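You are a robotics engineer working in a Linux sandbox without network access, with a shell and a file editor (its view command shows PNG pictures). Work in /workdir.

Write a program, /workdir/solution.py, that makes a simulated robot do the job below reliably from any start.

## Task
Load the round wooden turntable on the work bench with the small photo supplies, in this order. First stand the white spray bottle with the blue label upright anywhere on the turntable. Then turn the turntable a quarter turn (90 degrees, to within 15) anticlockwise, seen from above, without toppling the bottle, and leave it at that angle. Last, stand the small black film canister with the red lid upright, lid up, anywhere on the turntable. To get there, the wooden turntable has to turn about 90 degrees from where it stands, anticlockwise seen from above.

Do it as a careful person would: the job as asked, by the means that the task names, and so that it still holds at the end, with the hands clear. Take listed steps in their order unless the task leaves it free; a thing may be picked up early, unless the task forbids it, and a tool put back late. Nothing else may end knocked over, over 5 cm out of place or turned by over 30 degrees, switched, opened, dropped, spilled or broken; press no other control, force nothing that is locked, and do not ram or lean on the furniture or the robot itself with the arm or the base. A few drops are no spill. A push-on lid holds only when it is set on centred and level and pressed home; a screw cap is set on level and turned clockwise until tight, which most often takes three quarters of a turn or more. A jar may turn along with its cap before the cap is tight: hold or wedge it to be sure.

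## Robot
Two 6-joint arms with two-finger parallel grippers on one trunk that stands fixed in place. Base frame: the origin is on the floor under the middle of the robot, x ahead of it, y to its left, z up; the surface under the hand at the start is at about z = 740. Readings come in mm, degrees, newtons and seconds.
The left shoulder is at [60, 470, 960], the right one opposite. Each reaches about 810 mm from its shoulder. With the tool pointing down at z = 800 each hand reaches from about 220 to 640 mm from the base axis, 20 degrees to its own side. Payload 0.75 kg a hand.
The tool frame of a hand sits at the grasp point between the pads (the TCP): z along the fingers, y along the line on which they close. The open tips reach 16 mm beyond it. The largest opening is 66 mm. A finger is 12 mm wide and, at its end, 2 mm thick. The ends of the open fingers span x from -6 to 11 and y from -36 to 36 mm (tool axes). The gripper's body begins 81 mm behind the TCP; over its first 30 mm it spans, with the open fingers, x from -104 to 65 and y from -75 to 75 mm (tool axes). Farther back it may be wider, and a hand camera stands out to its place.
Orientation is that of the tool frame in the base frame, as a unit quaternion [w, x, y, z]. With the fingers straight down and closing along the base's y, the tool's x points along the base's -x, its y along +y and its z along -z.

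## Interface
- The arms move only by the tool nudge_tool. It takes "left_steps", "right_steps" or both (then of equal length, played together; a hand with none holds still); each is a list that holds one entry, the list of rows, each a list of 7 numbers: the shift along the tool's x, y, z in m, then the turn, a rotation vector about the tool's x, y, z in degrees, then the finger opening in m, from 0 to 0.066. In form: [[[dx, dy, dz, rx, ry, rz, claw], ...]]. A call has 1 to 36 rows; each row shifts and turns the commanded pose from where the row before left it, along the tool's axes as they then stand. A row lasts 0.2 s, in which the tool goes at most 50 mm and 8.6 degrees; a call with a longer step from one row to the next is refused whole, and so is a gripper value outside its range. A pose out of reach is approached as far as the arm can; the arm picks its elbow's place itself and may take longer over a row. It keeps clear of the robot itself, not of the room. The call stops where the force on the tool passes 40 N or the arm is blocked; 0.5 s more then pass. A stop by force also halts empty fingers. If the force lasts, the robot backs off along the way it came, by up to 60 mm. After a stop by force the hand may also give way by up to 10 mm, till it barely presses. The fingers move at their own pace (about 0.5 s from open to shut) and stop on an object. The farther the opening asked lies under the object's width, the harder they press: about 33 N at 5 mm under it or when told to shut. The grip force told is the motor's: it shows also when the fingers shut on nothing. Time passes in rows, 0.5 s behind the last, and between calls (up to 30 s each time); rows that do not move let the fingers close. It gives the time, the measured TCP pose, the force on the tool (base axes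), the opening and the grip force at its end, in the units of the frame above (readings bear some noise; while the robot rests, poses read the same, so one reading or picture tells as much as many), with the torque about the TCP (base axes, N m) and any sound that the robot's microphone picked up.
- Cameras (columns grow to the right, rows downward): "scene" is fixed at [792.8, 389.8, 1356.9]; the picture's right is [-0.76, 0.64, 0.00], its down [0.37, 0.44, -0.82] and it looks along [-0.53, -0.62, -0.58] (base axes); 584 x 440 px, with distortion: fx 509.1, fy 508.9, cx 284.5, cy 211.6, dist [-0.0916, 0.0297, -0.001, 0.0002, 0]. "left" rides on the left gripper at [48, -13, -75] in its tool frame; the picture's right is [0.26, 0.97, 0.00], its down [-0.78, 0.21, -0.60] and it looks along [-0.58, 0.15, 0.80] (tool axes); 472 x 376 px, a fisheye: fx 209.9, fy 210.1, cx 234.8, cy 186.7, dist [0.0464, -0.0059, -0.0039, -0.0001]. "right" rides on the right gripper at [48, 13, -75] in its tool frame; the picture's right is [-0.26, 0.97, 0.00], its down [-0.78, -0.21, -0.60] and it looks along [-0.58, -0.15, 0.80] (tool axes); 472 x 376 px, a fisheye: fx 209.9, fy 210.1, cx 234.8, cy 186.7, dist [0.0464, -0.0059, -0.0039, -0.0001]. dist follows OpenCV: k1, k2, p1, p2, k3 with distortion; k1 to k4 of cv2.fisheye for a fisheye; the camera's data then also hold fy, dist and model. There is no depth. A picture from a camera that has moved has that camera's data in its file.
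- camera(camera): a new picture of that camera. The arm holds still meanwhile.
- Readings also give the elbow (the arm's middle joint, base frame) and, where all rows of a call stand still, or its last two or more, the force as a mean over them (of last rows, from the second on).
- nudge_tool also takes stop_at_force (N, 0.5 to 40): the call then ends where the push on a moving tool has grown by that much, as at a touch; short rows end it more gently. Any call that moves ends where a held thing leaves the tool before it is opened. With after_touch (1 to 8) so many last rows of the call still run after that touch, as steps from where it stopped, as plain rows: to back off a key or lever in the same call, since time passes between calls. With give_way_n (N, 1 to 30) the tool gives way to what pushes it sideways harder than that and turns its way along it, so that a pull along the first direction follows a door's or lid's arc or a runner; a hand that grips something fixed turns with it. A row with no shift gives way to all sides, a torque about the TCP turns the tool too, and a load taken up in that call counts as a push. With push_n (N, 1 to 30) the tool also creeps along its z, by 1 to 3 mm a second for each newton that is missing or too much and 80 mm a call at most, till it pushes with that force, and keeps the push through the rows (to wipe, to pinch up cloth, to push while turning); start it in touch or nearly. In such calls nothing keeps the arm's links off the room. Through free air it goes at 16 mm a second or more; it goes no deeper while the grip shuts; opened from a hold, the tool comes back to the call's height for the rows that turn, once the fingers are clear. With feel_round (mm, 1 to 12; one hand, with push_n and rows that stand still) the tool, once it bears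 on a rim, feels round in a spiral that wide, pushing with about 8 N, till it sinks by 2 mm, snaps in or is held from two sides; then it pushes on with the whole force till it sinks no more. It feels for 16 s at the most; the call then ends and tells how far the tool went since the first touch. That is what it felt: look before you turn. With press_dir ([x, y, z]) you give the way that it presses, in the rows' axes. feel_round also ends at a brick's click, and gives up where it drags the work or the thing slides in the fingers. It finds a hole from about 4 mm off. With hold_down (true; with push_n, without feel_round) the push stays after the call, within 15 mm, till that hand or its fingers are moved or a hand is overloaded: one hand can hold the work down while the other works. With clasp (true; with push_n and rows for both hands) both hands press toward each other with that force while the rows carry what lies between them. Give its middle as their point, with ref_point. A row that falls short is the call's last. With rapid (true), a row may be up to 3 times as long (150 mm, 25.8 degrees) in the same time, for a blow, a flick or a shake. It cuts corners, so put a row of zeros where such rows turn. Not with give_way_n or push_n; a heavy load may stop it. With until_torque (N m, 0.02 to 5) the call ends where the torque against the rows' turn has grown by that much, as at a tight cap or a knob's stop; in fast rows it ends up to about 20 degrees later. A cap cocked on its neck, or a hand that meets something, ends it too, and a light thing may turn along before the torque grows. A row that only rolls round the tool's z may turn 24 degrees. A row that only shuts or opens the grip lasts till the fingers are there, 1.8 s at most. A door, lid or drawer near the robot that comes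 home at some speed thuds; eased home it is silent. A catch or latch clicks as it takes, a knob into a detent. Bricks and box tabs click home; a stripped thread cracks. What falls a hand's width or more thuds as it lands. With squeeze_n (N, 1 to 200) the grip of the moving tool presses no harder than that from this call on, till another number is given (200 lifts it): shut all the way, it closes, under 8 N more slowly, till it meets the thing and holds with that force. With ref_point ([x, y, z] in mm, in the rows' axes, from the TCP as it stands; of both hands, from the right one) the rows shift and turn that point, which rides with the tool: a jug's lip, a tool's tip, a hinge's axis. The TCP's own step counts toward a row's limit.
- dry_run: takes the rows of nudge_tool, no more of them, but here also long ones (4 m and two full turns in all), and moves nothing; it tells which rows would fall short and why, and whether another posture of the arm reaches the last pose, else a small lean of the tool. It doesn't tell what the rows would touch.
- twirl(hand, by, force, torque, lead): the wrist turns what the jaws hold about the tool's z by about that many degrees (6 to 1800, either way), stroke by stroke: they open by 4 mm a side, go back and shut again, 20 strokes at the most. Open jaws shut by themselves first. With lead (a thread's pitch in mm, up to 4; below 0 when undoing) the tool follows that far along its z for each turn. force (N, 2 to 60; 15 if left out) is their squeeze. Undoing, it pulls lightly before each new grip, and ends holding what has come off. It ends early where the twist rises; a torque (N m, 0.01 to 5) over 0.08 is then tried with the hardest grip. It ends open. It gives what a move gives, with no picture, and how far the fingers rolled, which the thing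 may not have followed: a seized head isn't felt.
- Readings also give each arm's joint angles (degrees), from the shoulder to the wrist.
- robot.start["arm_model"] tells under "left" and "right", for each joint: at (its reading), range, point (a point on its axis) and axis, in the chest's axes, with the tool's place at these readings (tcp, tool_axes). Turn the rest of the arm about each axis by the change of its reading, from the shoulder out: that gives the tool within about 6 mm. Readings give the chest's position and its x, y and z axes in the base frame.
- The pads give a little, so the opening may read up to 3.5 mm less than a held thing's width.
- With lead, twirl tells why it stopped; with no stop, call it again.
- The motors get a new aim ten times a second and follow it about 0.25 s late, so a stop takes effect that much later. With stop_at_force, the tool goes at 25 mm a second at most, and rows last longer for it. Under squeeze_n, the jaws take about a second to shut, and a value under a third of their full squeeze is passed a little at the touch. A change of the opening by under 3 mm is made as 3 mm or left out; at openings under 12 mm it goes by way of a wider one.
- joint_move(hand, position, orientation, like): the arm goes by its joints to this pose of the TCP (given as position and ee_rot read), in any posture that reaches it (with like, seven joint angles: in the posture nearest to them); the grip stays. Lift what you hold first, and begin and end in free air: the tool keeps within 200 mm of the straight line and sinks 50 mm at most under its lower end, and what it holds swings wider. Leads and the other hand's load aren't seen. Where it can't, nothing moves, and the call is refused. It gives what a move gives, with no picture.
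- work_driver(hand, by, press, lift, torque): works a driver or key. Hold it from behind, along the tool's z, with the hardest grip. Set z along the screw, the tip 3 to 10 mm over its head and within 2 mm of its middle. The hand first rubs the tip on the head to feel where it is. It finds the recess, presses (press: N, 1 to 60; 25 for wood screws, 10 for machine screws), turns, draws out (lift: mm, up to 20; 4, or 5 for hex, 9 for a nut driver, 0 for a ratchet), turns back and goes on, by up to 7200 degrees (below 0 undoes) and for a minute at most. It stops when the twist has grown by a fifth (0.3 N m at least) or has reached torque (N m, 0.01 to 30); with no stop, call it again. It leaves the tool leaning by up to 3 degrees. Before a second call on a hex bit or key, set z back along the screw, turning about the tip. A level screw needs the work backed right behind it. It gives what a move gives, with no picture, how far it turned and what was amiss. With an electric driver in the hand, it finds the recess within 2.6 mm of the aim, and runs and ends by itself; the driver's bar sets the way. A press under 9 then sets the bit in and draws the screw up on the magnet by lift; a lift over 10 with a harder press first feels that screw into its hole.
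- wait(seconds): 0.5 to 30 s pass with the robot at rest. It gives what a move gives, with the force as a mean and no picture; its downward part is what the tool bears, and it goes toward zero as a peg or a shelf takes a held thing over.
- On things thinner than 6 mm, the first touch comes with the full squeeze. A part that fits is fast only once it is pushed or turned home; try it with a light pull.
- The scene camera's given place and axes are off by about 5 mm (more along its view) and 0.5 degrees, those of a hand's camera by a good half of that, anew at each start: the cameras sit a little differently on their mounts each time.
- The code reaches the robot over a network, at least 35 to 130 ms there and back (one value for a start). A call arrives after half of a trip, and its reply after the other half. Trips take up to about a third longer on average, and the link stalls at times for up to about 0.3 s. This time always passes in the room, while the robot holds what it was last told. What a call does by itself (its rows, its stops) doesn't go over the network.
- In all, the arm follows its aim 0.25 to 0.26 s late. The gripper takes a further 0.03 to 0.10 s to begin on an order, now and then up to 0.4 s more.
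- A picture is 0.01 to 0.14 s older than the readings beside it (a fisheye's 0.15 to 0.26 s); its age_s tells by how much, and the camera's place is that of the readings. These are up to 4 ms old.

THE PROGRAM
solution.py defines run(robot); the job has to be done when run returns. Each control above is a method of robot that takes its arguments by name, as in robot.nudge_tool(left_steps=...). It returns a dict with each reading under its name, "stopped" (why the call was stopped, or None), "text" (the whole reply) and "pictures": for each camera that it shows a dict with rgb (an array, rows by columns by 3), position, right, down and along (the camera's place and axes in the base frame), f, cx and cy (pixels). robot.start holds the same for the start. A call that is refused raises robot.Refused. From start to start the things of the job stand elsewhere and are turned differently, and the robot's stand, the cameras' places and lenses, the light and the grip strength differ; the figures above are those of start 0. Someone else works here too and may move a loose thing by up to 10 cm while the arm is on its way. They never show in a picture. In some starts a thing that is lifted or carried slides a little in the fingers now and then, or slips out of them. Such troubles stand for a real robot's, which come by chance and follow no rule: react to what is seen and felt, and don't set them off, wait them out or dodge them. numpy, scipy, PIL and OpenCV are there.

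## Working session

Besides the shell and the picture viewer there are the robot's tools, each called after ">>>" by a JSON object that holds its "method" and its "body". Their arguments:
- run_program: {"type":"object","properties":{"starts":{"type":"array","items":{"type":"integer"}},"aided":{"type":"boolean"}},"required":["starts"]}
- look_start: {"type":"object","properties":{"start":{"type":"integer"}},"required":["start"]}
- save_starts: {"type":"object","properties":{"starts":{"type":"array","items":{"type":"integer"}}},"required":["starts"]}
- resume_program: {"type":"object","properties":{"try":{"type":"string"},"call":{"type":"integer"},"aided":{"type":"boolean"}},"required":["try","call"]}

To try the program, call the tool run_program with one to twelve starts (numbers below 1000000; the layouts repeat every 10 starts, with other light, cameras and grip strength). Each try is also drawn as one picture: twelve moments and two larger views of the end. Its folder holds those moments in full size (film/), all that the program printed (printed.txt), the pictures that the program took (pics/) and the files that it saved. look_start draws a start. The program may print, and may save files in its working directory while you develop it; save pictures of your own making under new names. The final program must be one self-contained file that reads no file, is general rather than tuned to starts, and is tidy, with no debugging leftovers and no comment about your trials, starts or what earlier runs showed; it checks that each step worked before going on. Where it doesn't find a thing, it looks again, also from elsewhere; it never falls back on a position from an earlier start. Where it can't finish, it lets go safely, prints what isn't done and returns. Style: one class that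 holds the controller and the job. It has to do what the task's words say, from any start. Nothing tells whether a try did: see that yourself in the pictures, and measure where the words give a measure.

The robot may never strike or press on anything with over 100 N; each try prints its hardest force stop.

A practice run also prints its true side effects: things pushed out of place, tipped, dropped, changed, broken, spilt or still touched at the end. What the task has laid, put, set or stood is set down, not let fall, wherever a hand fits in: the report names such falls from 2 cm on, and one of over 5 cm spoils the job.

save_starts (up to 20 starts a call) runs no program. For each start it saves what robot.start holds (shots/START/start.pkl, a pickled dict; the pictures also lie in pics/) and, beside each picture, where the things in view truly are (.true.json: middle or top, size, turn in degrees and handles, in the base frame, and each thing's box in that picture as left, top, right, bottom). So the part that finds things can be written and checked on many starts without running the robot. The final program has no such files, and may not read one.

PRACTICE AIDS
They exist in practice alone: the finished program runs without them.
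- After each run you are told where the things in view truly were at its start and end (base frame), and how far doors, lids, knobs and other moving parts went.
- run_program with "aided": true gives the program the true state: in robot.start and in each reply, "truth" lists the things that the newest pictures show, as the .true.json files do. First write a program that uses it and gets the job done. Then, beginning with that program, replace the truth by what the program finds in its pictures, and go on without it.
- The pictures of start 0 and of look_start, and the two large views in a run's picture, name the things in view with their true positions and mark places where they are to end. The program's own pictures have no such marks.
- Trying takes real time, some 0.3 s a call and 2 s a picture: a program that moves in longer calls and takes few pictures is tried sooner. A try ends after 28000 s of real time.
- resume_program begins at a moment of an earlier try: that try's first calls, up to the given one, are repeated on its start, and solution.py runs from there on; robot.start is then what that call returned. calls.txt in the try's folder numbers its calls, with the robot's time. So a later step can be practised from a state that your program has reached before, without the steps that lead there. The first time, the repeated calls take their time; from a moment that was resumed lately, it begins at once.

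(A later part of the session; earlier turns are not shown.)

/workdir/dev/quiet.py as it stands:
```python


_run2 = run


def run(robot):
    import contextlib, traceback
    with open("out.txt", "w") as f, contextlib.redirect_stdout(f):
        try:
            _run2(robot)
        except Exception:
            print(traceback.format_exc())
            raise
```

```bash
cd /workdir && wc -l dev/vis.py dev/ctl.py && cat dev/build.sh && cat dev/vis.py
```

```text
  321 dev/vis.py
  644 dev/ctl.py
  965 total
cd /workdir; cat dev/vis.py dev/ctl.py > dev/full.py; cat dev/full.py dev/logwrap.py dev/quiet.py > solution.py; python3 -c "import solution"
from contextlib import suppress
from functools import lru_cache
from itertools import product
from types import SimpleNamespace as Record

import cv2
import numpy as np
from scipy.ndimage import gaussian_filter1d, maximum_filter1d
from scipy.spatial import cKDTree
from scipy.spatial.transform import Rotation

UP = np.array([0.0, 0.0, 1.0])
BENCH_Z = 740.0
PLATTER_Z = BENCH_Z + 33.0
LIGHT, WARM, RED = range(3)
SCAN_PITCH = 50.0
LEANS = [(0, 0), (4.5, 0), (2.25, 3.9), (-2.25, 3.9), (-4.5, 0), (-2.25, -3.9), (2.25, -3.9)]


# ---------------------------------------------------------------- geometry

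def unit(vector):
    return vector / np.linalg.norm(vector, axis=-1, keepdims=True)


def rotation(degrees):
    """The matrix of a rotation vector."""
    return Rotation.from_rotvec(degrees, degrees=True).as_matrix()


def heading(degrees):
    return np.array([np.cos(np.radians(degrees)), np.sin(np.radians(degrees)), 0.0])


def bearing(vector):
    return np.degrees(np.arctan2(vector[1], vector[0]))


def apart(a, b):
    """Distance as seen from above."""
    return np.hypot(a[..., 0] - b[0], a[..., 1] - b[1])


def at_height(point, height):
    return np.array([point[0], point[1], height])


LYING = [heading(angle) for angle in range(0, 360, 15)]


# ---------------------------------------------------------------- the things

def ramp(value, low, high):
    """-1 at or below low, +1 at or above high, linear in between."""
    return np.clip(2.0 * (value - low) / (high - low) - 1.0, -1.0, 1.0)


def bottle_tone(inner, outer, height):
    """White plastic and blue label are both colder than the wood round them."""
    colder = ramp(outer[..., WARM] - inner[..., WARM], -0.12, 0.12)
    lighter = ramp(inner[..., LIGHT] - outer[..., LIGHT], -0.3, 0.3)
    return np.where(outer[..., WARM] > -0.15, colder, lighter) * 0.5 + ramp(-inner[..., WARM], 0.0, 0.16) * 0.5


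def canister_tone(inner, outer, height):
    """A red lid on a black body."""
    lid = ramp(inner[..., RED] - np.maximum(outer[..., RED], 0.1), 0.0, 0.25)
    body = ramp(outer[..., LIGHT] - inner[..., LIGHT], 0.0, 0.5)
    return np.where(height > 45.0, lid, body)


def platter_tone(inner, outer, height):
    """Red-brown wood, warmer than the bench and the floor."""
    return ramp(inner[..., WARM] + inner[..., RED] - outer[..., WARM] - outer[..., RED], -0.15, 0.25) * 0.5 \
        + ramp(inner[..., WARM] + inner[..., RED], -0.1, 0.2) * 0.5


def contrast_tone(inner, outer, height):
    """Any change of colour will do: between the fingers, a thing lies partly in their shadow."""
    return ramp(np.abs(inner - outer) @ np.array([1.0, 2.0, 2.0]), -0.1, 0.5)


def solid(name, profile, tone, **more):
    """A solid of revolution, from (height, radius) pairs listed from its foot up."""
    rings = [profile[0]]
    for a, b in zip(profile, profile[1:]):
        rings += list(np.linspace(a, b, int((b[0] - a[0]) / 10) + 2)[1:])
    rings = np.array(rings, float)
    return Record(name=name, rings=rings, height=rings[-1, 0], radius=rings[:, 1].max(), tone=tone, **more)


BOTTLE = solid("spray bottle", [(0, 20), (93.5, 20), (103.5, 11), (104, 13.5), (121, 13.5), (121.5, 3),
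                                (127, 3), (127.5, 8.5), (143, 8.5)], bottle_tone,
               grip=32.0, grip_heights=(58, 66, 74, 82))
CANISTER = solid("film canister", [(0, 15), (45.5, 15.5), (46, 17), (52, 17)], canister_tone,
                 grip=23.0, grip_heights=(34, 40, 46, 52))
PLATTER = solid("turntable", [(13, 161), (17, 165), (29, 165), (33, 161)], platter_tone)


def colourless(thing):
    return Record(**{**vars(thing), "tone": contrast_tone})


def upright(found):
    return found.axis[2] > 0.5


# ---------------------------------------------------------------- pictures

def project(view, points):
    """Pixels of points in the base frame."""
    x, y, z = np.moveaxis((points - view.eye) @ view.axes.T, -1, 0)
    k = view.dist
    if view.fisheye:
        off_axis = np.maximum(np.hypot(x, y), 1e-9)
        a = np.minimum(np.arctan2(off_axis, z), 1.6)
        gain = a * (1 + k[0] * a**2 + k[1] * a**4 + k[2] * a**6 + k[3] * a**8) / off_axis
        u, v = x * gain, y * gain
    else:
        x, y = x / np.maximum(z, 50.0), y / np.maximum(z, 50.0)
        r2 = np.minimum(x * x + y * y, 1.2)
        gain = 1 + k[0] * r2 + k[1] * r2**2 + k[4] * r2**3
        u = x * gain + 2 * k[2] * x * y + k[3] * (r2 + 2 * x * x)
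        v = y * gain + k[2] * (r2 + 2 * y * y) + 2 * k[3] * x * y
    return np.stack([u, v], -1) * view.focal + view.centre


def sample(image, pixels):
    """Bilinear values of an image at a 2-D array of pixels; zero outside it."""
    return cv2.remap(image, pixels.astype(np.float32), None, cv2.INTER_LINEAR)


def edge_map(rgb):
    """Crisp edges as the cosine and sine of twice their direction; soft shading gives nothing."""
    def slopes(sigma):
        smooth = cv2.GaussianBlur(rgb, (0, 0), sigma)
        return [cv2.Sobel(smooth, cv2.CV_32F, *order) / level @ mix for order in ((1, 0), (0, 1))]

    level = 8 * (cv2.GaussianBlur(rgb, (0, 0), 3.0) + 12.0)
    mix = np.array([[0.25, 0.5, 0.25], [1, 0, -1], [0.5, -1, 0.5]], np.float32).T
    (dx, dy), (soft_x, soft_y) = slopes(0.7), slopes(3.0)
    xx, yy, xy = (dx * dx).sum(2), (dy * dy).sum(2), (dx * dy).sum(2)
    energy = xx + yy + 1e-9
    crisp = np.clip(energy - (dx * soft_x + dy * soft_y).sum(2), 0, energy)
    weight = crisp / (0.5 * crisp + 0.5 * cv2.dilate(crisp, np.ones((3, 3))) + 0.012**2) / energy
    return np.dstack([(xx - yy) * weight, 2 * xy * weight])


def make_view(picture, pivot=None):
    """A picture with its camera model and the colour and edge maps that the searches use."""
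    view = Record(eye=np.array(picture["position"], float), rgb=picture["rgb"],
                  axes=np.array([picture["right"], picture["down"], picture["along"]], float),
                  focal=np.array([picture["f"], picture.get("fy", picture["f"])]),
                  centre=np.array([picture["cx"], picture["cy"]]),
                  dist=np.append(picture.get("dist", []), np.zeros(5)),
                  fisheye=picture.get("model") == "fisheye")
    view.pivot = view.eye if pivot is None else pivot
    view.lean_doubt, view.height_doubt = (0.1, 1.0) if pivot is None else (3.5, 5.0)
    rgb = np.asarray(picture["rgb"], np.float32)
    r, g, b = np.moveaxis(np.log(cv2.GaussianBlur(rgb, (0, 0), 0.7) + 12.0), -1, 0)
    colour = np.dstack([(r + 2 * g + b) / 4, r - b, r - 2 * g + b])
    view.clear = np.ones(rgb.shape[:2], np.float32)
    if view.fisheye:
        rows, cols = np.indices(rgb.shape[:2])
        view.clear[np.hypot(cols - view.centre[0], rows - view.centre[1]) > 0.49 * rgb.shape[1]] = 0
    grid = np.stack(np.meshgrid(np.arange(400, 850, 12.0), np.arange(-450, 450, 12.0), [BENCH_Z]), -1)[:, :, 0]
    pixels = project(view, grid)
    bench = sample(colour, pixels)[sample(view.clear, pixels) > 0.99]
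    if len(bench) < 50:
        bench = colour[view.clear > 0]
    bench = bench[bench[:, LIGHT] >= np.median(bench[:, LIGHT])]
    view.colour = colour - np.median(bench, axis=0)
    view.edges = edge_map(rgb)
    return view


# ---------------------------------------------------------------- finding things

def surface(thing, middle, axis):
    """Rings of points on the thing."""
    side = unit(np.cross(axis, [0.48, 0.6, 0.64]))
    angle = np.linspace(0, 2 * np.pi, 32 if thing.radius < 50 else 96, endpoint=False)[:, None]
    circle = np.cos(angle) * side + np.sin(angle) * np.cross(axis, side)
    height, radius = thing.rings.T[:, :, None, None]
    return middle + (height - thing.height / 2) * axis + radius * circle


def outline(view, thing, middle, axis, count):
    """Evenly spread points of the thing's silhouette, with their outward normals in the picture."""
    points = surface(thing, middle, axis)
    pixels = project(view, points)
    low, size = pixels.min((0, 1)), np.ptp(pixels, axis=(0, 1))
    zoom = 240.0 / size.max()
    drawn = np.round(((pixels - low) * zoom + 2) * 16).astype(np.int32)
    mask = np.zeros((245, 245), np.uint8)
    for i in range(len(drawn) - 1):
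        cv2.fillConvexPoly(mask, cv2.convexHull(drawn[i:i + 2].reshape(-1, 2)), 1, shift=4)
    border = max(cv2.findContours(mask, cv2.RETR_EXTERNAL, cv2.CHAIN_APPROX_NONE)[0], key=len)[:, 0]
    border = (border - 2.0) / zoom + low
    pick = np.linspace(0, len(border), count, endpoint=False).astype(int)
    along = gaussian_filter1d(border, 3.0, axis=0, order=1, mode="wrap")[pick] + 1e-9
    border = gaussian_filter1d(border, 1.5, axis=0, mode="wrap")[pick]
    nearest = cKDTree(pixels.reshape(-1, 2)).query(border)[1]
    return Record(pixels=border, normals=unit(along[:, ::-1] * [-1, 1]), points=points.reshape(-1, 3)[nearest],
                  heights=thing.rings[nearest // points.shape[1], 0],
                  width=2 * thing.radius * view.focal[0] / np.linalg.norm(middle - view.eye))


def evidence(view, thing, line, pixels):
    """How well each of the pixels (trials by outline points) suits its place on the outline, -1 to 1."""
    nx, ny = line.normals.T
    edge = sample(view.edges, pixels)
    edge = edge[..., 0] * (nx * nx - ny * ny) + edge[..., 1] * 2 * nx * ny
    step = line.normals * np.clip(0.1 * line.width, 2.0, 5.0)
    tone = thing.tone(sample(view.colour, pixels - step), sample(view.colour, pixels + step), line.heights)
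    return (0.6 * edge + 0.4 * tone) * sample(view.clear, pixels)


def leaned(view, lean, shift=0.0):
    """The view as it is if the camera leans by these two angles (about x and y) and is shifted from where it is read."""
    turn, pivot = rotation([lean[0], lean[1], 0.0]), view.pivot + shift
    eye = pivot + turn @ (view.eye - view.pivot)
    return Record(**{**vars(view), "axes": view.axes @ turn.T, "eye": eye, "pivot": pivot})


def scan(view, thing, spot, axis):
    """Slides the outline over a level square round the spot; gives the best score and its place."""
    pixel = project(view, spot + np.array([[0, 0, 0], [1, 0, 0], [0, 1, 0]]))
    if np.any(pixel[0] < -20) or np.any(pixel[0] > np.array(view.clear.shape[::-1]) + 20):
        return -1.0, spot
    line = outline(view, thing, spot, axis, 48)
    per_mm = pixel[1:] - pixel[0]
    counts = np.ceil(SCAN_PITCH * np.linalg.norm(per_mm, axis=1) / np.clip(0.07 * line.width, 1.3, 2.5)).astype(int)
    shifts = np.stack(np.meshgrid(*(SCAN_PITCH * np.linspace(-0.5, 0.5, n + 1) for n in counts)), -1).reshape(-1, 2)
    score = evidence(view, thing, line, line.pixels + (shifts @ per_mm)[:, None]).mean(1)
    return score.max(), spot + np.append(shifts[score.argmax()], 0)


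def fit(view, thing, middle, axis, lean=(0, 0), held=False):
    """Fits the thing's outline to the picture, from a guess.

    The unknowns are a shift (mm) and a turn (degrees) of the thing, and the camera's lean. A free thing keeps its
    height and its tilt; a held one, given in the tool's axes, keeps midway between the pads.
    """
    spread = np.array([12, 2, 12, 0.8, 8, 0.8, 0.1, 0.1] if held else
                      [40, 40, view.height_doubt, 0.1, 0.1, 15, view.lean_doubt, view.lean_doubt])
    dice = np.random.default_rng(0)

    def seen_at(points, q):
        return project(leaned(view, q[6:]), points @ rotation(q[3:6]).T + middle + q[:3])

    def traced(q):
        return outline(leaned(view, q[6:]), thing, middle + q[:3], rotation(q[3:6]) @ axis, 120)

    def oddness(q):
        return 0.006 * ((q / spread) ** 2).sum(-1)

    q = np.append(np.zeros(6), lean)
    line = traced(q)
    for radius in np.geomspace(np.clip(0.15 * line.width, 1.5, 15.0), 0.2, 10):
        points = (line.points - middle - q[:3]) @ rotation(q[3:6])
        base = seen_at(points, q)
        slope = np.stack([((seen_at(points, q + 0.1 * e) - base) * line.normals).sum(1) / 0.1 for e in np.eye(8)], 1)
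        pace = (4 * radius + 1) / 40
        table = evidence(view, thing, line, line.pixels + pace * np.arange(-40, 41)[:, None, None] * line.normals)
        table = maximum_filter1d(table, 1 + 2 * int(0.25 * radius / pace), axis=0)
        table = gaussian_filter1d(table, 0.2 * radius / pace, axis=0)
        scatter = np.linalg.inv(slope.T @ slope / len(slope) * 4 / radius**2 + np.diag(1 / spread**2))
        trials = dice.standard_normal((2000, 8)) * np.linspace(0, 1, 2000)[:, None] ** 0.25
        trials = trials @ np.linalg.cholesky(scatter).T
        index = np.clip(np.round(trials @ slope.T / pace).astype(int) + 40, 0, 80)
        q = q + trials[np.argmax(np.take_along_axis(table, index, 0).mean(1) - oddness(q + trials))]
        line = traced(q)
    seen = sample(view.clear, line.pixels[None]).mean()
    score = evidence(view, thing, line, line.pixels[None]).mean() / max(seen, 0.75) - oddness(q)
    return Record(score=score, middle=middle + q[:3], axis=rotation(q[3:6]) @ axis, lean=q[6:], line=line)


def search(view, thing, poses, leans, keep=6):
    """Looks for the thing round each (middle, axis); gives the best fits, the likeliest first."""
    views = [(lean, leaned(view, lean)) for lean in leans]
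    hits = [(*scan(seen, thing, middle, axis), axis, lean) for lean, seen in views for middle, axis in poses]
    picks = []
    for _, middle, axis, lean in sorted(hits, key=lambda hit: -hit[0]):
        if len(picks) < keep and all(np.linalg.norm(middle - m) > 12 or axis @ a < 0.5 for m, a, _ in picks):
            picks.append((middle, axis, lean))
    return sorted((fit(view, thing, *pick) for pick in picks), key=lambda found: -found.score)


def spots_round(point, radius):
    """A grid of places in front of the robot, no farther than radius from the point."""
    steps = np.arange(-np.ceil(radius / SCAN_PITCH), np.ceil(radius / SCAN_PITCH) + 1) * SCAN_PITCH
    return [np.array([point[0] + x, point[1] + y, 0.0]) for x in steps for y in steps
            if np.hypot(x, y) <= radius + SCAN_PITCH / 2 and 170 < point[0] + x < 900]


def grain(view, centre):
    """The platter's wood grain as seen from straight above, 1.5 mm a pixel; zero where it is hidden."""
    x, y = np.meshgrid(*[1.5 * np.arange(-110, 111)] * 2)
    pixels = project(view, centre + np.dstack([x, y, np.full(x.shape, PLATTER.height / 2)]))
    colour = sample(view.colour, pixels)
    disc = (np.hypot(x, y) < PLATTER.radius - 12) & (sample(view.clear, pixels) > 0.99)
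    wood = disc & (colour[..., WARM] + colour[..., RED] > -0.12) & (colour[..., RED] < 0.45)
    wood = cv2.erode(wood.astype(np.float32), np.ones((5, 5)))

    def mean(image, sigma):
        return cv2.GaussianBlur(image * wood, (0, 0), sigma) / (cv2.GaussianBlur(wood, (0, 0), sigma) + 1e-6)

    detail = mean(colour[..., LIGHT], 1.2) - mean(colour[..., LIGHT], 7.0)
    return wood * np.clip(detail / np.sqrt(mean(detail**2, 12.0) + 1e-4), -1.5, 1.5)


def grain_turn(before, after):
    """How alike two grain pictures are (0 to 1), and the anticlockwise angle that makes them so."""
    def likeness(angle):
        turned = cv2.warpAffine(before, cv2.getRotationMatrix2D((110, 110), -float(angle), 1), before.shape)
        return cv2.matchTemplate(after, turned[8:-8, 8:-8], cv2.TM_CCORR).max()

    rough = max(np.arange(-135, 225, 3), key=likeness)
    angle = max(rough + np.arange(-2, 2.1, 0.5), key=likeness)
    return likeness(angle) / np.sqrt(((before**2).sum() + 500) * ((after**2).sum() + 500)), angle
```

```bash
cd /workdir && sed -n 1,420p dev/ctl.py
```

```text
# ---------------------------------------------------------------- the arm and its gripper

HANDS = ("left", "right")
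OPEN = 66.0
UPPER_ARM, FOREARM, TOOL_LENGTH = 306.0, 300.0, 200.0
EASY_SPAN, FULL_SPAN = 555.0, 597.0
BEAM_FRONT, BEAM_TOP = 195.0, 850.0
TRAVEL_Z = 1000.0


def block(front, back):
    """Points that fill the space between two rectangles, each given as (z, x from, x to, y from, y to)."""
    def steps(a, b):
        return np.linspace(a, b, int(np.max(np.abs(np.subtract(a, b))) / 17) + 2)

    return np.array([(x, y, z) for z, x0, x1, y0, y1 in steps(front, back)
                     for x in steps(x0, x1) for y in steps(y0, y1)])


def finger_points(opening):
    """The two fingers, in the tool's axes."""
    sections = [(16, -4, 9, 0, 3), (10, -6, 11, 0, 5), (4, -8, 13, 1, 8), (-4, -11, 15, 1, 11),
                (-45, -26, 28, 4, 26), (-76, -18, 18, 6, 26)]
    finger = np.vstack([block(a, b) for a, b in zip(sections, sections[1:])]) + [0, opening / 2, 0]
    return finger, finger * [1, -1, 1]


GRIPPER_BODY = np.vstack([
    block((-78, -19, 19, -75, 75), (-100, -19, 19, -75, 75)),      # rail
    block((-72, 19, 60, -25, 25), (-95, 19, 65, -25, 25)),         # hand camera
    block((-88, -40, -19, -26, 26), (-137, -40, 20, -26, 26)),     # motor
    block((-95, -104, -40, -26, 26), (-137, -118, -40, -26, 26)),  # bracket
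    block((-137, -32, 32, -32, 32), (-230, -32, 32, -32, 32))])    # wrist


@lru_cache(maxsize=None)
def gripper_points(opening):
    return np.vstack([GRIPPER_BODY, *finger_points(opening)])


def tool_axes(azimuth, tilt, sway=0.0):
    """A tool that points down, tilted towards the azimuth and swayed about that direction."""
    return Rotation.from_euler("ZXY", [azimuth, sway, 180 - tilt], degrees=True).as_matrix()


def ease(count):
    """Parts of the way, in count steps that start and end gently."""
    return (1 - np.cos(np.linspace(0, np.pi, count + 1)[1:])) / 2


def post(found, thing, margin):
    """An upright cylinder (middle, radius, top) that encloses a thing."""
    radius, rise = (thing.radius, thing.height / 2) if upright(found) else (thing.height / 2, thing.radius)
    return found.middle, radius + margin, found.middle[2] + rise + margin / 3


def least_gap(beside, above):
    """The least distance from a solid of points that lie so far beside its wall and above its top."""
    return np.where((beside > 0) & (above > 0), np.hypot(beside, above), np.maximum(beside, above)).min()


def crowding(gap):
    """What it costs to come this near to an obstacle or a limit."""
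    return max(0.0, 25.0 - gap) ** 2 / 50.0 if gap > 0 else np.inf


def cheapest(plans, further_cost):
    """The plan of least cost, where the further cost takes long to work out; None if none is possible."""
    best, least = None, np.inf
    for plan in sorted(plans, key=lambda plan: plan.cost):
        if plan.cost >= least:
            break
        cost = plan.cost + further_cost(plan)
        if cost < least:
            best, least = Record(**{**vars(plan), "cost": cost}), cost
    return best


class Job:
    """The controller and the job. A pose is the TCP's position (mm) with the matrix of the tool's axes."""

    def __init__(self, robot):
        self.robot = robot
        self.readings = dict(robot.start)
        chest = np.array(robot.start["chest position"])
        self.shoulder = {hand: chest + robot.start["arm_model"][hand]["point"][1] for hand in HANDS}
        self.aim = {hand: self.pose(hand) for hand in HANDS}
        self.claw = {hand: OPEN for hand in HANDS}
        self.platter = None
        self.first_grains = []
        self.angle = 0.0
        self.known = {}

    # ------------------------------------------------------------ moving

    def pose(self, hand):
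        w, x, y, z = self.readings[hand + "_ee_rot"]
        return np.array(self.readings[hand + "_position"], float), Rotation.from_quat([x, y, z, w]).as_matrix()

    def facing(self, hand, position, tilt, swing=0.0):
        """The pose that tilts away from the shoulder, or by swing degrees to the left of that."""
        return position, tool_axes(bearing(position - self.shoulder[hand]) + swing, tilt)

    def wrist(self, hand, pose):
        """The wrist's place, counted from the shoulder."""
        return pose[0] - TOOL_LENGTH * pose[1][:, 2] - self.shoulder[hand]

    def polar(self, hand, pose):
        """A pose as (distance, height, azimuth, swing, tilt, sway) about the shoulder."""
        position, axes = pose
        azimuth = bearing(position - self.shoulder[hand])
        swing, sway, pitch = Rotation.from_matrix(rotation(-azimuth * UP) @ axes).as_euler("ZXY", degrees=True)
        return np.array([apart(position, self.shoulder[hand]), position[2], azimuth, swing, 180 - pitch % 360, sway])

    def cartesian(self, hand, polar):
        """The pose of these polar values, drawn in towards the shoulder as far as the reach demands."""
        distance, height, azimuth, swing, tilt, sway = polar
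        position = at_height(self.shoulder[hand] + distance * heading(azimuth), height)
        axes = tool_axes(azimuth + swing, tilt, sway)
        wrist = self.wrist(hand, (position, axes))
        span = np.interp(height, [TRAVEL_Z - 100, TRAVEL_Z], [FULL_SPAN, EASY_SPAN])
        excess = np.hypot(*wrist[:2]) - np.sqrt(span**2 - wrist[2] ** 2)
        return position - max(excess, 0) * heading(bearing(wrist)), axes

    def path(self, hand, start, end, pace=30.0):
        """Poses that ease from one pose to another at about pace mm a row, swinging round the shoulder."""
        start = self.polar(hand, start)
        change = self.polar(hand, end) - start
        length = np.linalg.norm([*change[:2], np.radians(change[2]) * (start[0] + max(change[0], 0))])
        turn = abs(change[2] + change[3]) + np.abs(change[4:]).sum()
        return [self.cartesian(hand, start + part * change) for part in ease(int(max(length / pace, turn / 5.4)) + 1)]

    def note(self, hand, pose, reply):
        """Takes in the reply to a move to this pose; False if the robot stopped or fell short."""
        self.readings.update(reply)
        arrived = not reply["stopped"] and not any("out of reach" in name for name in reply)
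        self.aim[hand] = pose if arrived else self.pose(hand)
        return arrived

    def follow(self, hand, poses):
        """Commands the poses, one a row."""
        for first in range(0, len(poses), 36):
            rows, (last, last_axes) = [], self.aim[hand]
            for position, axes in poses[first:first + 36]:
                turn = Rotation.from_matrix(last_axes.T @ axes).as_rotvec(degrees=True)
                rows.append(np.r_[(position - last) @ last_axes / 1000, turn, self.claw[hand] / 1000].tolist())
                last, last_axes = position, axes
            if not self.note(hand, (last, last_axes), self.robot.nudge_tool(**{hand + "_steps": [rows]})):
                return False
        return True

    def anchor(self, hand):
        """Sets the commanded pose outright: rows only step from it, and it can get displaced."""
        position, axes = self.aim[hand]
        with suppress(self.robot.Refused):
            self.note(hand, self.aim[hand], self.robot.joint_move(
                hand=hand, position=position.tolist(), like=self.readings[hand + "_joint angles"],
                orientation=np.roll(Rotation.from_matrix(axes).as_quat(), 1).tolist()))

    def move(self, hand, pose, pace=30.0):
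        """Goes to the pose. A stretched arm's own friction can set off the force stop; it then goes on."""
        for _ in range(5):
            if self.follow(hand, self.path(hand, self.aim[hand], pose, pace)):
                return True
            stretched = np.linalg.norm(self.wrist(hand, self.aim[hand])) > EASY_SPAN
            if not (stretched and "force" in (self.readings["stopped"] or "")):
                break
        return False

    def shift(self, hand, by, pace=10.0):
        position, axes = self.aim[hand]
        return self.move(hand, (position + by, axes), pace)

    def travel(self, hand, pose):
        """Goes up, across above everything on the bench, and down to the pose."""
        position, axes = pose
        rise = TRAVEL_Z - self.aim[hand][0][2]
        if rise > 1:
            self.shift(hand, rise * UP, pace=25)
            self.anchor(hand)
        return self.pose(hand)[0][2] > TRAVEL_Z - 55 \
            and self.move(hand, (at_height(position, max(position[2], TRAVEL_Z)), axes)) \
            and (position[2] >= TRAVEL_Z or self.move(hand, pose, pace=20))

    def park(self, hand, inward=15.0):
        position = self.shoulder[hand] + 280 * heading(inward if hand == "right" else -inward) + 70 * UP
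        if np.linalg.norm(self.aim[hand][0] - position) > 5:
            self.travel(hand, self.facing(hand, position, 20))

    def reach(self, hand, pose, opening=OPEN):
        """Brings the hand to the pose, with the other hand out of its way."""
        self.park(HANDS[hand == "left"])
        self.claw[hand] = opening
        return (self.travel if np.linalg.norm(pose[0] - self.aim[hand][0]) > 60 else self.move)(hand, pose)

    def grip(self, hand, opening):
        self.claw[hand] = opening
        self.follow(hand, [self.aim[hand]])

    def holds(self, hand, thing):
        return thing.grip + 2.5 < self.readings[hand + "_opening"] < 2 * thing.radius + 5

    def back_off(self, hand, distance=130.0):
        """Draws the fingers back the way they point, rising first by as much as the arm sags."""
        self.shift(hand, 22 * UP, pace=12)
        self.shift(hand, -distance * self.aim[hand][1][:, 2], pace=15)

    def touch_down(self, hand, height):
        """Lowers the hand in small steps till it no longer follows, which is expected near this height."""
        heights = [self.pose(hand)[0][2]]
        while len(heights) < 30 and heights[-1] > height - 25:
            if not self.shift(hand, -UP * max(3.0, heights[-1] - height - 10), pace=4):
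                break
            heights.append(self.pose(hand)[0][2])
            push = self.readings[hand + "_ft_force"][2]
            stalled = len(heights) > 3 and heights[-4] - heights[-1] < 2.5
            if push > 20 or (stalled and (push > 12 or heights[0] - heights[-1] > 3)):
                return True
        return False

    # ------------------------------------------------------------ planning

    def risk(self, hand, pose, opening, posts):
        """A cost for how near a pose comes to the arm's limits, the bench, the robot's own beam and the posts."""
        position, axes = pose
        wrist = self.wrist(hand, pose)
        span = np.linalg.norm(wrist)
        if span >= FULL_SPAN:
            return np.inf
        azimuth, slope = bearing(wrist), np.arcsin(wrist[2] / span)
        slope += np.arccos((span**2 + UPPER_ARM**2 - FOREARM**2) / (2 * span * UPPER_ARM))
        elbow = UPPER_ARM * (np.cos(slope) * heading(azimuth) + np.sin(slope) * UP)
        ahead, side = (wrist - elbow) / FOREARM, heading(azimuth + 90)
        joint = np.array([np.cross(side, ahead), side, ahead]) @ axes
        roll, bend, twist = np.degrees(np.arctan2([joint[1, 2], np.hypot(*joint[:2, 2]), joint[2, 1]],
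                                                  [joint[0, 2], joint[2, 2], -joint[2, 0]]))
        gaps = [0.6 * (FULL_SPAN - span), elbow[2] - 47, np.hypot(*wrist[:2]) - 120,
                140 - abs(roll), 2 * (bend - 7), 2 * (124 - bend), 170 - abs(twist)]
        forearm = self.shoulder[hand] + np.linspace(elbow, wrist, 15)
        for points, girth in ((gripper_points(opening) @ axes.T + position, 0), (forearm, 38)):
            gaps.append(points[:, 2].min() - girth - BENCH_Z + 12)
            gaps.append(least_gap(points[:, 0] - BEAM_FRONT, points[:, 2] - BEAM_TOP) - girth + 4)
            gaps += [least_gap(apart(points, middle) - radius, points[:, 2] - top) - girth
                     for middle, radius, top in posts]
        return sum(map(crowding, gaps))

    def posts(self, but=None):
        """The things known so far, as obstacles."""
        return [post(self.known[thing.name], thing, 20) for thing in (BOTTLE, CANISTER)
                if thing is not but and thing.name in self.known]

    def nearest_hand(self):
        return min(HANDS, key=lambda hand: apart(self.platter, self.shoulder[hand]))

    def spots(self, hand, thing, tilt, height):
        """Poses that stand the thing on the platter, when it is held at this tilt and height.

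        The bottle is best off where the quarter turn takes it away from the robot, the canister near the arm.
        """
        if thing is BOTTLE:
            best, leeway = self.platter + 30 * heading(bearing(self.platter) - 90), 20
        else:
            best, leeway = self.platter + 95 * heading(bearing(self.shoulder[hand] - self.platter)), 50
        posts = self.posts(but=thing) + [(self.platter, PLATTER.radius, PLATTER_Z - 12)]
        spots = []
        for x, y, swing in product(range(-180, 181, 30), range(-180, 181, 30), range(-90, 91, 30)):
            position = at_height(best + [x, y, 0], PLATTER_Z + height)
            if apart(position, self.platter) < 115:
                pose = self.facing(hand, position, tilt, swing)
                cost = self.risk(hand, pose, OPEN, posts) + np.hypot(x, y) / leeway + abs(swing) / 40
                spots.append(Record(pose=pose, cost=cost))
        return spots

    def plan_carry(self, hand, thing, start, spots):
        """The spot to carry the thing to and the lift above it: low if the way is free, else over the bottle."""
        posts = self.posts(but=thing)

        def way(plan):
            position, axes = plan.pose
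            above = position + plan.lift * UP
            poses = self.path(hand, (at_height(start[0], above[2]), start[1]), (above, axes), pace=25)
            poses += [(position - distance * axes[:, 2], axes) for distance in (50, 100)]
            return max(self.risk(hand, pose, 2 * thing.radius, posts) for pose in poses)

        return cheapest([Record(pose=spot.pose, lift=lift, cost=spot.cost + extra) for spot in spots
                         for lift, extra in ((24, 0), (BOTTLE.height + 30, 15))], way)

    def plan_grasp(self, thing, found):
        """The roomiest way to take the thing from where it is, such that it can then be stood on the platter."""
        posts = self.posts(but=thing) + [(self.platter, PLATTER.radius, PLATTER_Z - 12 * self.on_platter(found))]
        spots = lru_cache(maxsize=None)(lambda hand, tilt, height: self.spots(hand, thing, tilt, height))
        plans = []
        for hand, tilt, height in product(HANDS, range(-25, 81, 5), thing.grip_heights):
            position = found.middle + (height - thing.height / 2) * found.axis
            position[2] = max(position[2], found.middle[2] + 22 - thing.radius)
            x, y, z = (GRIPPER_BODY @ tool_axes(0, tilt).T).T
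            headroom = least_gap(np.hypot(x, y) - thing.rings[-1, 1], z + height - thing.height)
            cost = crowding(3 * (headroom - 10)) + abs(tilt - 30) / 15 + 12 * (height - thing.grip_heights[0]) / thing.height
            if cost == np.inf:
                continue
            for swing in range(-90, 91, 10) if upright(found) else (-20, 0, 20):
                pose = self.facing(hand, position, tilt, swing) if upright(found) else \
                    (position, tool_axes(bearing(found.axis), tilt - 90, swing))
                plans += [Record(hand=hand, offset=position - found.middle, axes=pose[1], tilt=tilt, height=height,
                                 swing=swing,  #D
                                 opening=opening,
                                 cost=cost + self.risk(hand, pose, opening, posts) + abs(swing) / 20 + extra)
                          for opening, extra in ((OPEN, 0), (2 * thing.radius + 16, 1))]

        def further(plan):
            position = found.middle + plan.offset
            cost = self.risk(plan.hand, (position - 80 * plan.axes[:, 2], plan.axes), OPEN, posts)
            carry = cost < np.inf and self.plan_carry(plan.hand, thing, (position, plan.axes),
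                                                      spots(plan.hand, plan.tilt, plan.height))
            return cost + carry.cost if carry else np.inf

        return cheapest(plans, further)

    # ------------------------------------------------------------ seeing

    def look(self, camera, mask_fingers=True):
        picture = self.robot.camera(camera=camera)["pictures"][camera]
        if camera == "scene":
            return make_view(picture)
        position, axes = self.pose(camera)
        view = make_view(picture, position)
        for finger in finger_points(self.readings[camera + "_opening"]) * mask_fingers:
            pixels = project(view, finger @ axes.T + position)
            cv2.fillConvexPoly(view.clear, cv2.convexHull(pixels.astype(np.int32)), 0)
        return view

    def views(self):
        """Pictures of the bench: the scene camera's, and the hand cameras' from several places."""
        yield self.look("scene")
        for inward, hand in product((15, 50, -10), HANDS):
            self.park(hand, inward)
            yield self.look(hand)
            yield self.look("scene")

    def on_platter(self, found):
        return apart(found.middle, self.platter) < PLATTER.radius

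    def seek(self, view, thing, around, radius, axes=(UP,)):
        """Fits of the thing near a place, on the bench or on the platter, the likeliest first."""
        rise = thing.height / 2 if axes[0][2] > 0.5 else thing.radius
        poses = []
        for spot in spots_round(around, radius):
            beyond = apart(spot, self.platter) - PLATTER.radius
            poses += [(at_height(spot, floor + rise), axis) for axis in axes
                      for floor, there in ((BENCH_Z, beyond > -30), (PLATTER_Z, beyond < 20)) if there]
        fits = search(view, thing, poses, LEANS if view.fisheye and len(axes) == 1 else LEANS[:1])
        return [found for found in fits if (apart(found.middle, self.platter) - PLATTER.radius)
                * np.sign(found.middle[2] - rise - (BENCH_Z + PLATTER_Z) / 2) < 5]

    def seek_platter(self, view, around, radius):
        """The platter's fit near a place; None if it does not show well."""
        poses = [(at_height(spot, PLATTER_Z - PLATTER.height / 2), UP) for spot in spots_round(around, radius)]
        found = search(view, PLATTER, poses, LEANS if view.fisheye else LEANS[:1], keep=3)[0]
        print('platter_in', found.score.round(2), found.middle.round(), found.lean.round(1))  #D
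        return found if found.score > 0.45 else None

    def aligned(self, view):
        """The view, corrected so that it shows the platter where that is known to be; None if it does not show it."""
        found = self.seek_platter(view, self.platter, 100)
        return found and leaned(view, found.lean, self.platter - found.middle)

    def look_at_platter(self, side=0.0):
        """Brings a hand's camera over the platter's near side and takes the platter's place from there."""
        hand = self.nearest_hand()
        position = self.platter + 110 * heading(bearing(self.shoulder[hand] - self.platter) + side)
        self.reach(hand, self.facing(hand, at_height(position, TRAVEL_Z), 25))
        view = self.look(hand)
        found = self.seek_platter(view, self.platter, 100)
        if found:
            self.platter = found.middle
        return found and leaned(view, found.lean)

    def platter_views(self):
        """Pictures that show the platter, beginning with those that take the least moving."""
        def unhindered():
            for hand in HANDS:
                self.park(hand)
            return self.aligned(self.look("scene"))

        ways = (lambda: self.aligned(self.look("scene")), unhindered, self.look_at_platter,
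                lambda: self.look_at_platter(50), lambda: self.look_at_platter(-50))
        return filter(None, (way() for way in ways))

    def find_platter(self):
        """Finds the platter, checks it from above and notes how its wood grain lies."""
        for view in self.views():
            found = self.seek_platter(view, (500, 0), 600)
            if found:
                self.platter = found.middle
                if close := self.look_at_platter():
                    self.first_grains = [grain(leaned(view, found.lean), found.middle), grain(close, self.platter)]
                    return True
        return False

    def measure_angle(self):
        """Reads from the wood grain how far the platter has turned in all; False if no picture tells."""
        for view, first in ((view, first) for view in self.platter_views() for first in self.first_grains):
            likeness, angle = grain_turn(first, grain(view, self.platter))
            print('angle', likeness.round(2), angle)  #D
            if likeness > 0.4:
                for found in filter(self.on_platter, self.known.values()):
                    found.middle = self.platter + rotation((angle - self.angle) * UP) @ (found.middle - self.platter)
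                self.angle = angle
                return True
        return False

    def is_loaded(self, found):
        return upright(found) and apart(found.middle, self.platter) < 135

    def identify(self, view, thing, around):
        """The thing, standing or lying, near a place; None if the picture does not show it there."""
        fits = self.seek(view, thing, around, 130)[:1]
        if not fits or fits[0].score < 0.65:
```

```bash
cd /workdir && sed -n 415,644p dev/ctl.py; cat dev/logwrap.py dev/quiet.py
```

```text
        return upright(found) and apart(found.middle, self.platter) < 135

    def identify(self, view, thing, around):
        """The thing, standing or lying, near a place; None if the picture does not show it there."""
        fits = self.seek(view, thing, around, 130)[:1]
        if not fits or fits[0].score < 0.65:
            fits += self.seek(view, thing, around, 130, LYING)[:1]
        for f in fits: print('inspect', thing.name, f.score.round(2), f.middle.round(1), f.axis.round(1), f.lean.round(1))  #D
        return max((found for found in fits if found.score > 0.45),
                   key=lambda found: found.score + 0.08 * upright(found), default=None)

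    def stands(self, thing):
        """Whether the thing is seen to stand on the platter."""
        print('S')  #D
        for view in self.platter_views():
            found = self.identify(view, thing, self.platter)
            if found and found.score > 0.55 and self.is_loaded(found):
                self.known[thing.name] = found
                return True
        return False

    def sightings(self, thing):
        """Places where the thing may be, from one picture after another."""
        tried = []
        for view in self.views():
            view = (not view.fisheye and self.aligned(view)) or view
            fits = self.seek(view, thing, (500, 0), 700)
            if thing.name in self.known:
                fits += self.seek(view, thing, self.known[thing.name].middle, 200, LYING)
            for found in sorted(fits, key=lambda found: -found.score)[:2]:
                print('sighting', thing.name, found.score.round(2), found.middle.round(), found.axis.round(1))  #D
                if found.score > 0.5 and sum(apart(found.middle, other) < 50 for other in tried) < 2:
                    tried.append(found.middle)
                    yield found

    def track(self, hand, thing, guess):
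        """The thing's place from close by; None if it is no longer at the guess."""
        fits = self.seek(self.look(hand), colourless(thing), guess.middle, 80, [guess.axis])
        for f in fits[:1]: print('inspect', thing.name, f.score.round(2), f.middle.round(1), f.axis.round(1), f.lean.round(1))  #D
        return next((found for found in fits[:1] if found.score > 0.48 and apart(found.middle, guess.middle) < 30), None)

    def in_hand(self, thing, plan):
        """Whether the thing is still held; if it has slid or turned in the fingers, the plan is brought up to date."""
        if not self.holds(plan.hand, thing):
            return False
        position, axes = self.pose(plan.hand)
        view = self.look(plan.hand, mask_fingers=False)
        view.eye, view.axes = (view.eye - position) @ axes, view.axes @ axes
        guesses = [(axis * (thing.height / 2 - plan.height - slid), axis) for slid in np.arange(0, thing.height / 3, 10)
                   for axis in (UP @ tool_axes(0, plan.tilt + turned) for turned in (-12, 0, 12))]
        found = max((fit(view, colourless(thing), *guess, held=True) for guess in guesses), key=lambda f: f.score)
        tilt = np.degrees(np.arctan2(-found.axis[0], -found.axis[2]))
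        self.dbg = view, found  #D
        print('in_hand', f'{found.score:.2f}/{tilt:.0f}/{thing.height / 2 - found.middle @ found.axis:.0f}')  #D
        if found.score > 0.42:
            plan.height = thing.height / 2 - found.middle @ found.axis
            plan.tilt = tilt if abs(tilt - plan.tilt) > 8 else plan.tilt
        return True

    # ------------------------------------------------------------ taking and setting down

    def close_in(self, thing, found):
        """Steers open fingers up to the thing by the hand's camera; gives the plan, or None if it is not there."""
        for _ in range(4):
            plan = self.plan_grasp(thing, found)
            if plan is None:
                return None
            print('plan', plan.hand, plan.tilt, plan.swing, plan.height, plan.opening, round(plan.cost, 1))  #D
            hand, back = plan.hand, -plan.axes[:, 2]
            hover = found.middle + plan.offset + at_height(150 * back, max(150 * back[2], 125))
            self.reach(hand, (hover, plan.axes))
            guess, found = found, self.identify(self.look(hand), thing, found.middle)
            if found is None:
                return None
            self.known[thing.name] = found
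            if apart(found.middle, guess.middle) > 35 or found.axis @ guess.axis < 0.99:
                continue
            for distance in (80, 40):
                self.move(hand, (found.middle + plan.offset + distance * back, plan.axes), pace=15)
                closer = self.track(hand, thing, found)
                if closer is None:
                    self.back_off(hand, 130 - distance)
                    break
                found = self.known[thing.name] = closer
            else:
                return plan
        return None

    def take(self, thing, plan):
        """Goes the last stretch and grips; True if the thing is between the fingers."""
        hand, target = plan.hand, self.known[thing.name].middle + plan.offset
        self.claw[hand] = plan.opening
        self.shift(hand, target - self.pose(hand)[0], pace=7)
        error = target - self.pose(hand)[0]
        if 2.5 < np.linalg.norm(error) < 15:
            self.shift(hand, error, pace=5)
        print('take', error.round(1), (target - self.pose(hand)[0]).round(1))  #D
        if np.linalg.norm(target - self.pose(hand)[0]) > 10:
            return False
        self.grip(hand, thing.grip)
        return self.holds(hand, thing)

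    def carry(self, thing, plan):
        """Lifts the held thing and brings it, upright, over a free spot on the platter; False if that went wrong."""
        hand, way = plan.hand, None
        for _ in range(8):
            tilt = plan.tilt
            if not self.in_hand(thing, plan):
                return False
            if way is None or plan.tilt != tilt:
                way = self.plan_carry(hand, thing, self.pose(hand), self.spots(hand, thing, plan.tilt, plan.height))
                if way is None:
                    return False
                print('carry', (way.pose[0] - self.platter).round()[:2], int(self.polar(hand, way.pose)[3]), way.lift, round(way.cost, 1))  #D
                way.done = False
            if way.done:
                return True
            lacking = PLATTER_Z + plan.height + way.lift - self.pose(hand)[0][2]
            if lacking > 5:
                going = self.shift(hand, UP * (lacking + 3))
            else:
                spot, axes = way.pose
                going = way.done = self.move(hand, (at_height(spot, self.aim[hand][0][2]), axes), pace=12)
            if not going:
                break
        return False

    def set_down(self, thing, plan):
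        """Lowers the thing onto what is under it; False if it is not held till then."""
        hand = plan.hand
        if not self.holds(hand, thing):
            return False
        floor = PLATTER_Z if apart(self.pose(hand)[0], self.platter) < PLATTER.radius else BENCH_Z
        landed = self.touch_down(hand, floor + plan.height)
        self.shift(hand, 5 * UP, pace=4)
        self.look(hand)  #D
        return landed and self.holds(hand, thing)

    def load(self, thing):
        """Stands the thing upright on the platter, wherever it is."""
        for _ in range(6):
            if thing.name in self.known and self.on_platter(self.known[thing.name]) and self.stands(thing):
                return True
            plan = next(filter(None, (self.close_in(thing, found) for found in self.sightings(thing))), None)
            if plan is None:
                return False
            hand = plan.hand
            carried = self.take(thing, plan) and self.carry(thing, plan)
            landed = self.set_down(thing, plan)
            guess = Record(middle=self.pose(hand)[0], axis=UP)
            self.grip(hand, OPEN if carried else plan.opening)
            self.back_off(hand)
            found = self.identify(self.look(hand), thing, guess.middle)
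            self.known[thing.name] = found or guess
            if landed and found and self.is_loaded(found):
                return True
            self.park(hand)
        return False

    # ------------------------------------------------------------ turning

    def fingertip_pose(self, stroke, part, height=PLATTER_Z):
        """The pose that has the shut fingers' tip this part of the way along a stroke."""
        tip = at_height(self.platter + stroke.radius * heading(stroke.end - (1 - part) * stroke.by), height)
        axes = self.facing(stroke.hand, tip, stroke.tilt, stroke.swing)[1]
        return tip - axes @ [7, 0, 16], axes

    def plan_stroke(self, by):
        """A fingertip stroke for this angle, or else for half of it, that keeps clear of what rides on the platter.

        The tip is drawn towards the shoulder as it lifts, so a stroke that ends nearest the shoulder is the most exact.
        """
        def risk(stroke, part):
            turn = rotation(part * stroke.by * UP)
            posts = [(self.platter + turn @ (middle - self.platter) if apart(middle, self.platter) < PLATTER.radius
                      else middle, radius, top) for middle, radius, top in self.posts()]
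            return max(self.risk(stroke.hand, self.fingertip_pose(stroke, part, PLATTER_Z + rise), 0, posts)
                       for rise in (-10, 45))

        strokes = [Record(hand=hand, by=share * by, end=bearing(self.shoulder[hand] - self.platter) + end,
                          radius=radius, tilt=tilt, swing=swing,
                          cost=(abs(end - 0.15 * by) + abs(tilt - 20) + abs(swing) + radius) / 20 + 12 * (1 - share))
                   for hand, share, end, radius, tilt, swing
                   in product(HANDS, (1, 0.5), range(-120, 121, 15), (125, 138), range(0, 51, 10), (-40, 0, 40))]
        return cheapest(strokes, lambda stroke: max(risk(stroke, part) for part in np.linspace(0, 1, 4)))

    def stroke(self, by):
        """Rests the fingertips on the platter and leads it round by this angle."""
        stroke = self.plan_stroke(by)
        print('stroke', stroke)  #D
        if stroke is None:
            return
        hand = stroke.hand
        touch = self.fingertip_pose(stroke, 0)[0][2]
        if self.reach(hand, self.fingertip_pose(stroke, 0, PLATTER_Z + 25), 0) and self.touch_down(hand, touch + 2):
            height = PLATTER_Z + self.aim[hand][0][2] - touch
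            self.follow(hand, [self.fingertip_pose(stroke, part, height) for part in ease(min(36, 8 + int(abs(by) / 3)))])
            self.look("scene")  #D
        self.shift(hand, 45 * UP, pace=5)
        self.shift(hand, -120 * self.aim[hand][1][:, 2], pace=25)

    def turn_to(self, goal, within):
        """Turns the platter till it is seen to stand at this angle from its first. It trails the soft arm a little."""
        for _ in range(7):
            if not self.measure_angle():
                return False
            if abs(goal - self.angle) <= within:
                return True
            self.look_at_platter()
            self.stroke(1.06 * (goal - self.angle))
        return False

    # ------------------------------------------------------------ the job

    def run(self):
        steps = [("find the turntable", self.find_platter),
                 ("stand the spray bottle on the turntable", lambda: self.load(BOTTLE)),
                 ("turn the turntable a quarter turn", lambda: self.turn_to(90, 5) and self.load(BOTTLE)),
                 ("stand the film canister on the turntable", lambda: self.load(CANISTER)),
                 ("check that all of it still holds",
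                  lambda: self.turn_to(90, 11) and self.load(BOTTLE) and self.load(CANISTER))]
        while steps and steps[0][1]():
            steps.pop(0)
        for hand in HANDS:
            self.park(hand)
        print("Not done: " + "; ".join(name for name, _ in steps) if steps else "Done.")


def run(robot):
    Job(robot).run()


_run = run


def run(robot):
    import pickle, traceback
    log = [("start", robot.start, {})]

    def brief(r):
        out = []
        for t in r.get("truth") or []:
            if t["name"] in ("lens cleaner spray", "film canister"):
                out.append(f"{t['name'][0].upper().replace('L','B').replace('F','C')}{[int(v) for v in t['centre']]}/{t['tilt']}")
            if t["name"] == "wooden turntable":
                out.append(f"T{t['now']}")
        return " ".join(out)

    class Proxy:
        start = {k: v for k, v in robot.start.items() if k != "truth"}
        Refused = robot.Refused

        def __getattr__(self, name):
            def call(**k):
                try:
                    r = getattr(robot, name)(**k)
                except robot.Refused as e:
                    print("  # REFUSED", name, str(e)[:200]); raise
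                log.append((name, r, k))
                if name == "camera":
                    print(f"  #{len(log)-1} cam {k['camera']} {brief(r)}")
                elif name == "dry_run":
                    print(f"  #{len(log)-1} dry {r['text'][:150]!r}")
                else:
                    h = k.get("hand") or ("left" if "left_steps" in k else "right")
                    n = len(k[h + "_steps"][0]) if h + "_steps" in k else 0
                    print(f"  #{len(log)-1} {name[:5]} {h[0]} n={n} t={r['clock']} {r[h+'_position']} F{[round(v) for v in r[h+'_ft_force']]} op {r[h+'_opening']}/{round(r[h+'_grip_force'])} j{[round(v) for v in r[h+'_joint angles'][4:]]}"
                          + (f" STOP {r['stopped']}" if r["stopped"] else "") + "".join(f" {a}={b}" for a, b in r.items() if "sound" in a or "heard" in a) + "".join(f" STOP short {b}" for a, b in r.items() if "out of reach" in a))
                return {a: b for a, b in r.items() if a != "truth"}
            return call

    try:
        _run(Proxy())
    finally:
        pickle.dump(log, open("log.pkl", "wb"))


_run2 = run


def run(robot):
    import contextlib, traceback
    with open("out.txt", "w") as f, contextlib.redirect_stdout(f):
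        try:
            _run2(robot)
        except Exception:
            print(traceback.format_exc())
            raise
```

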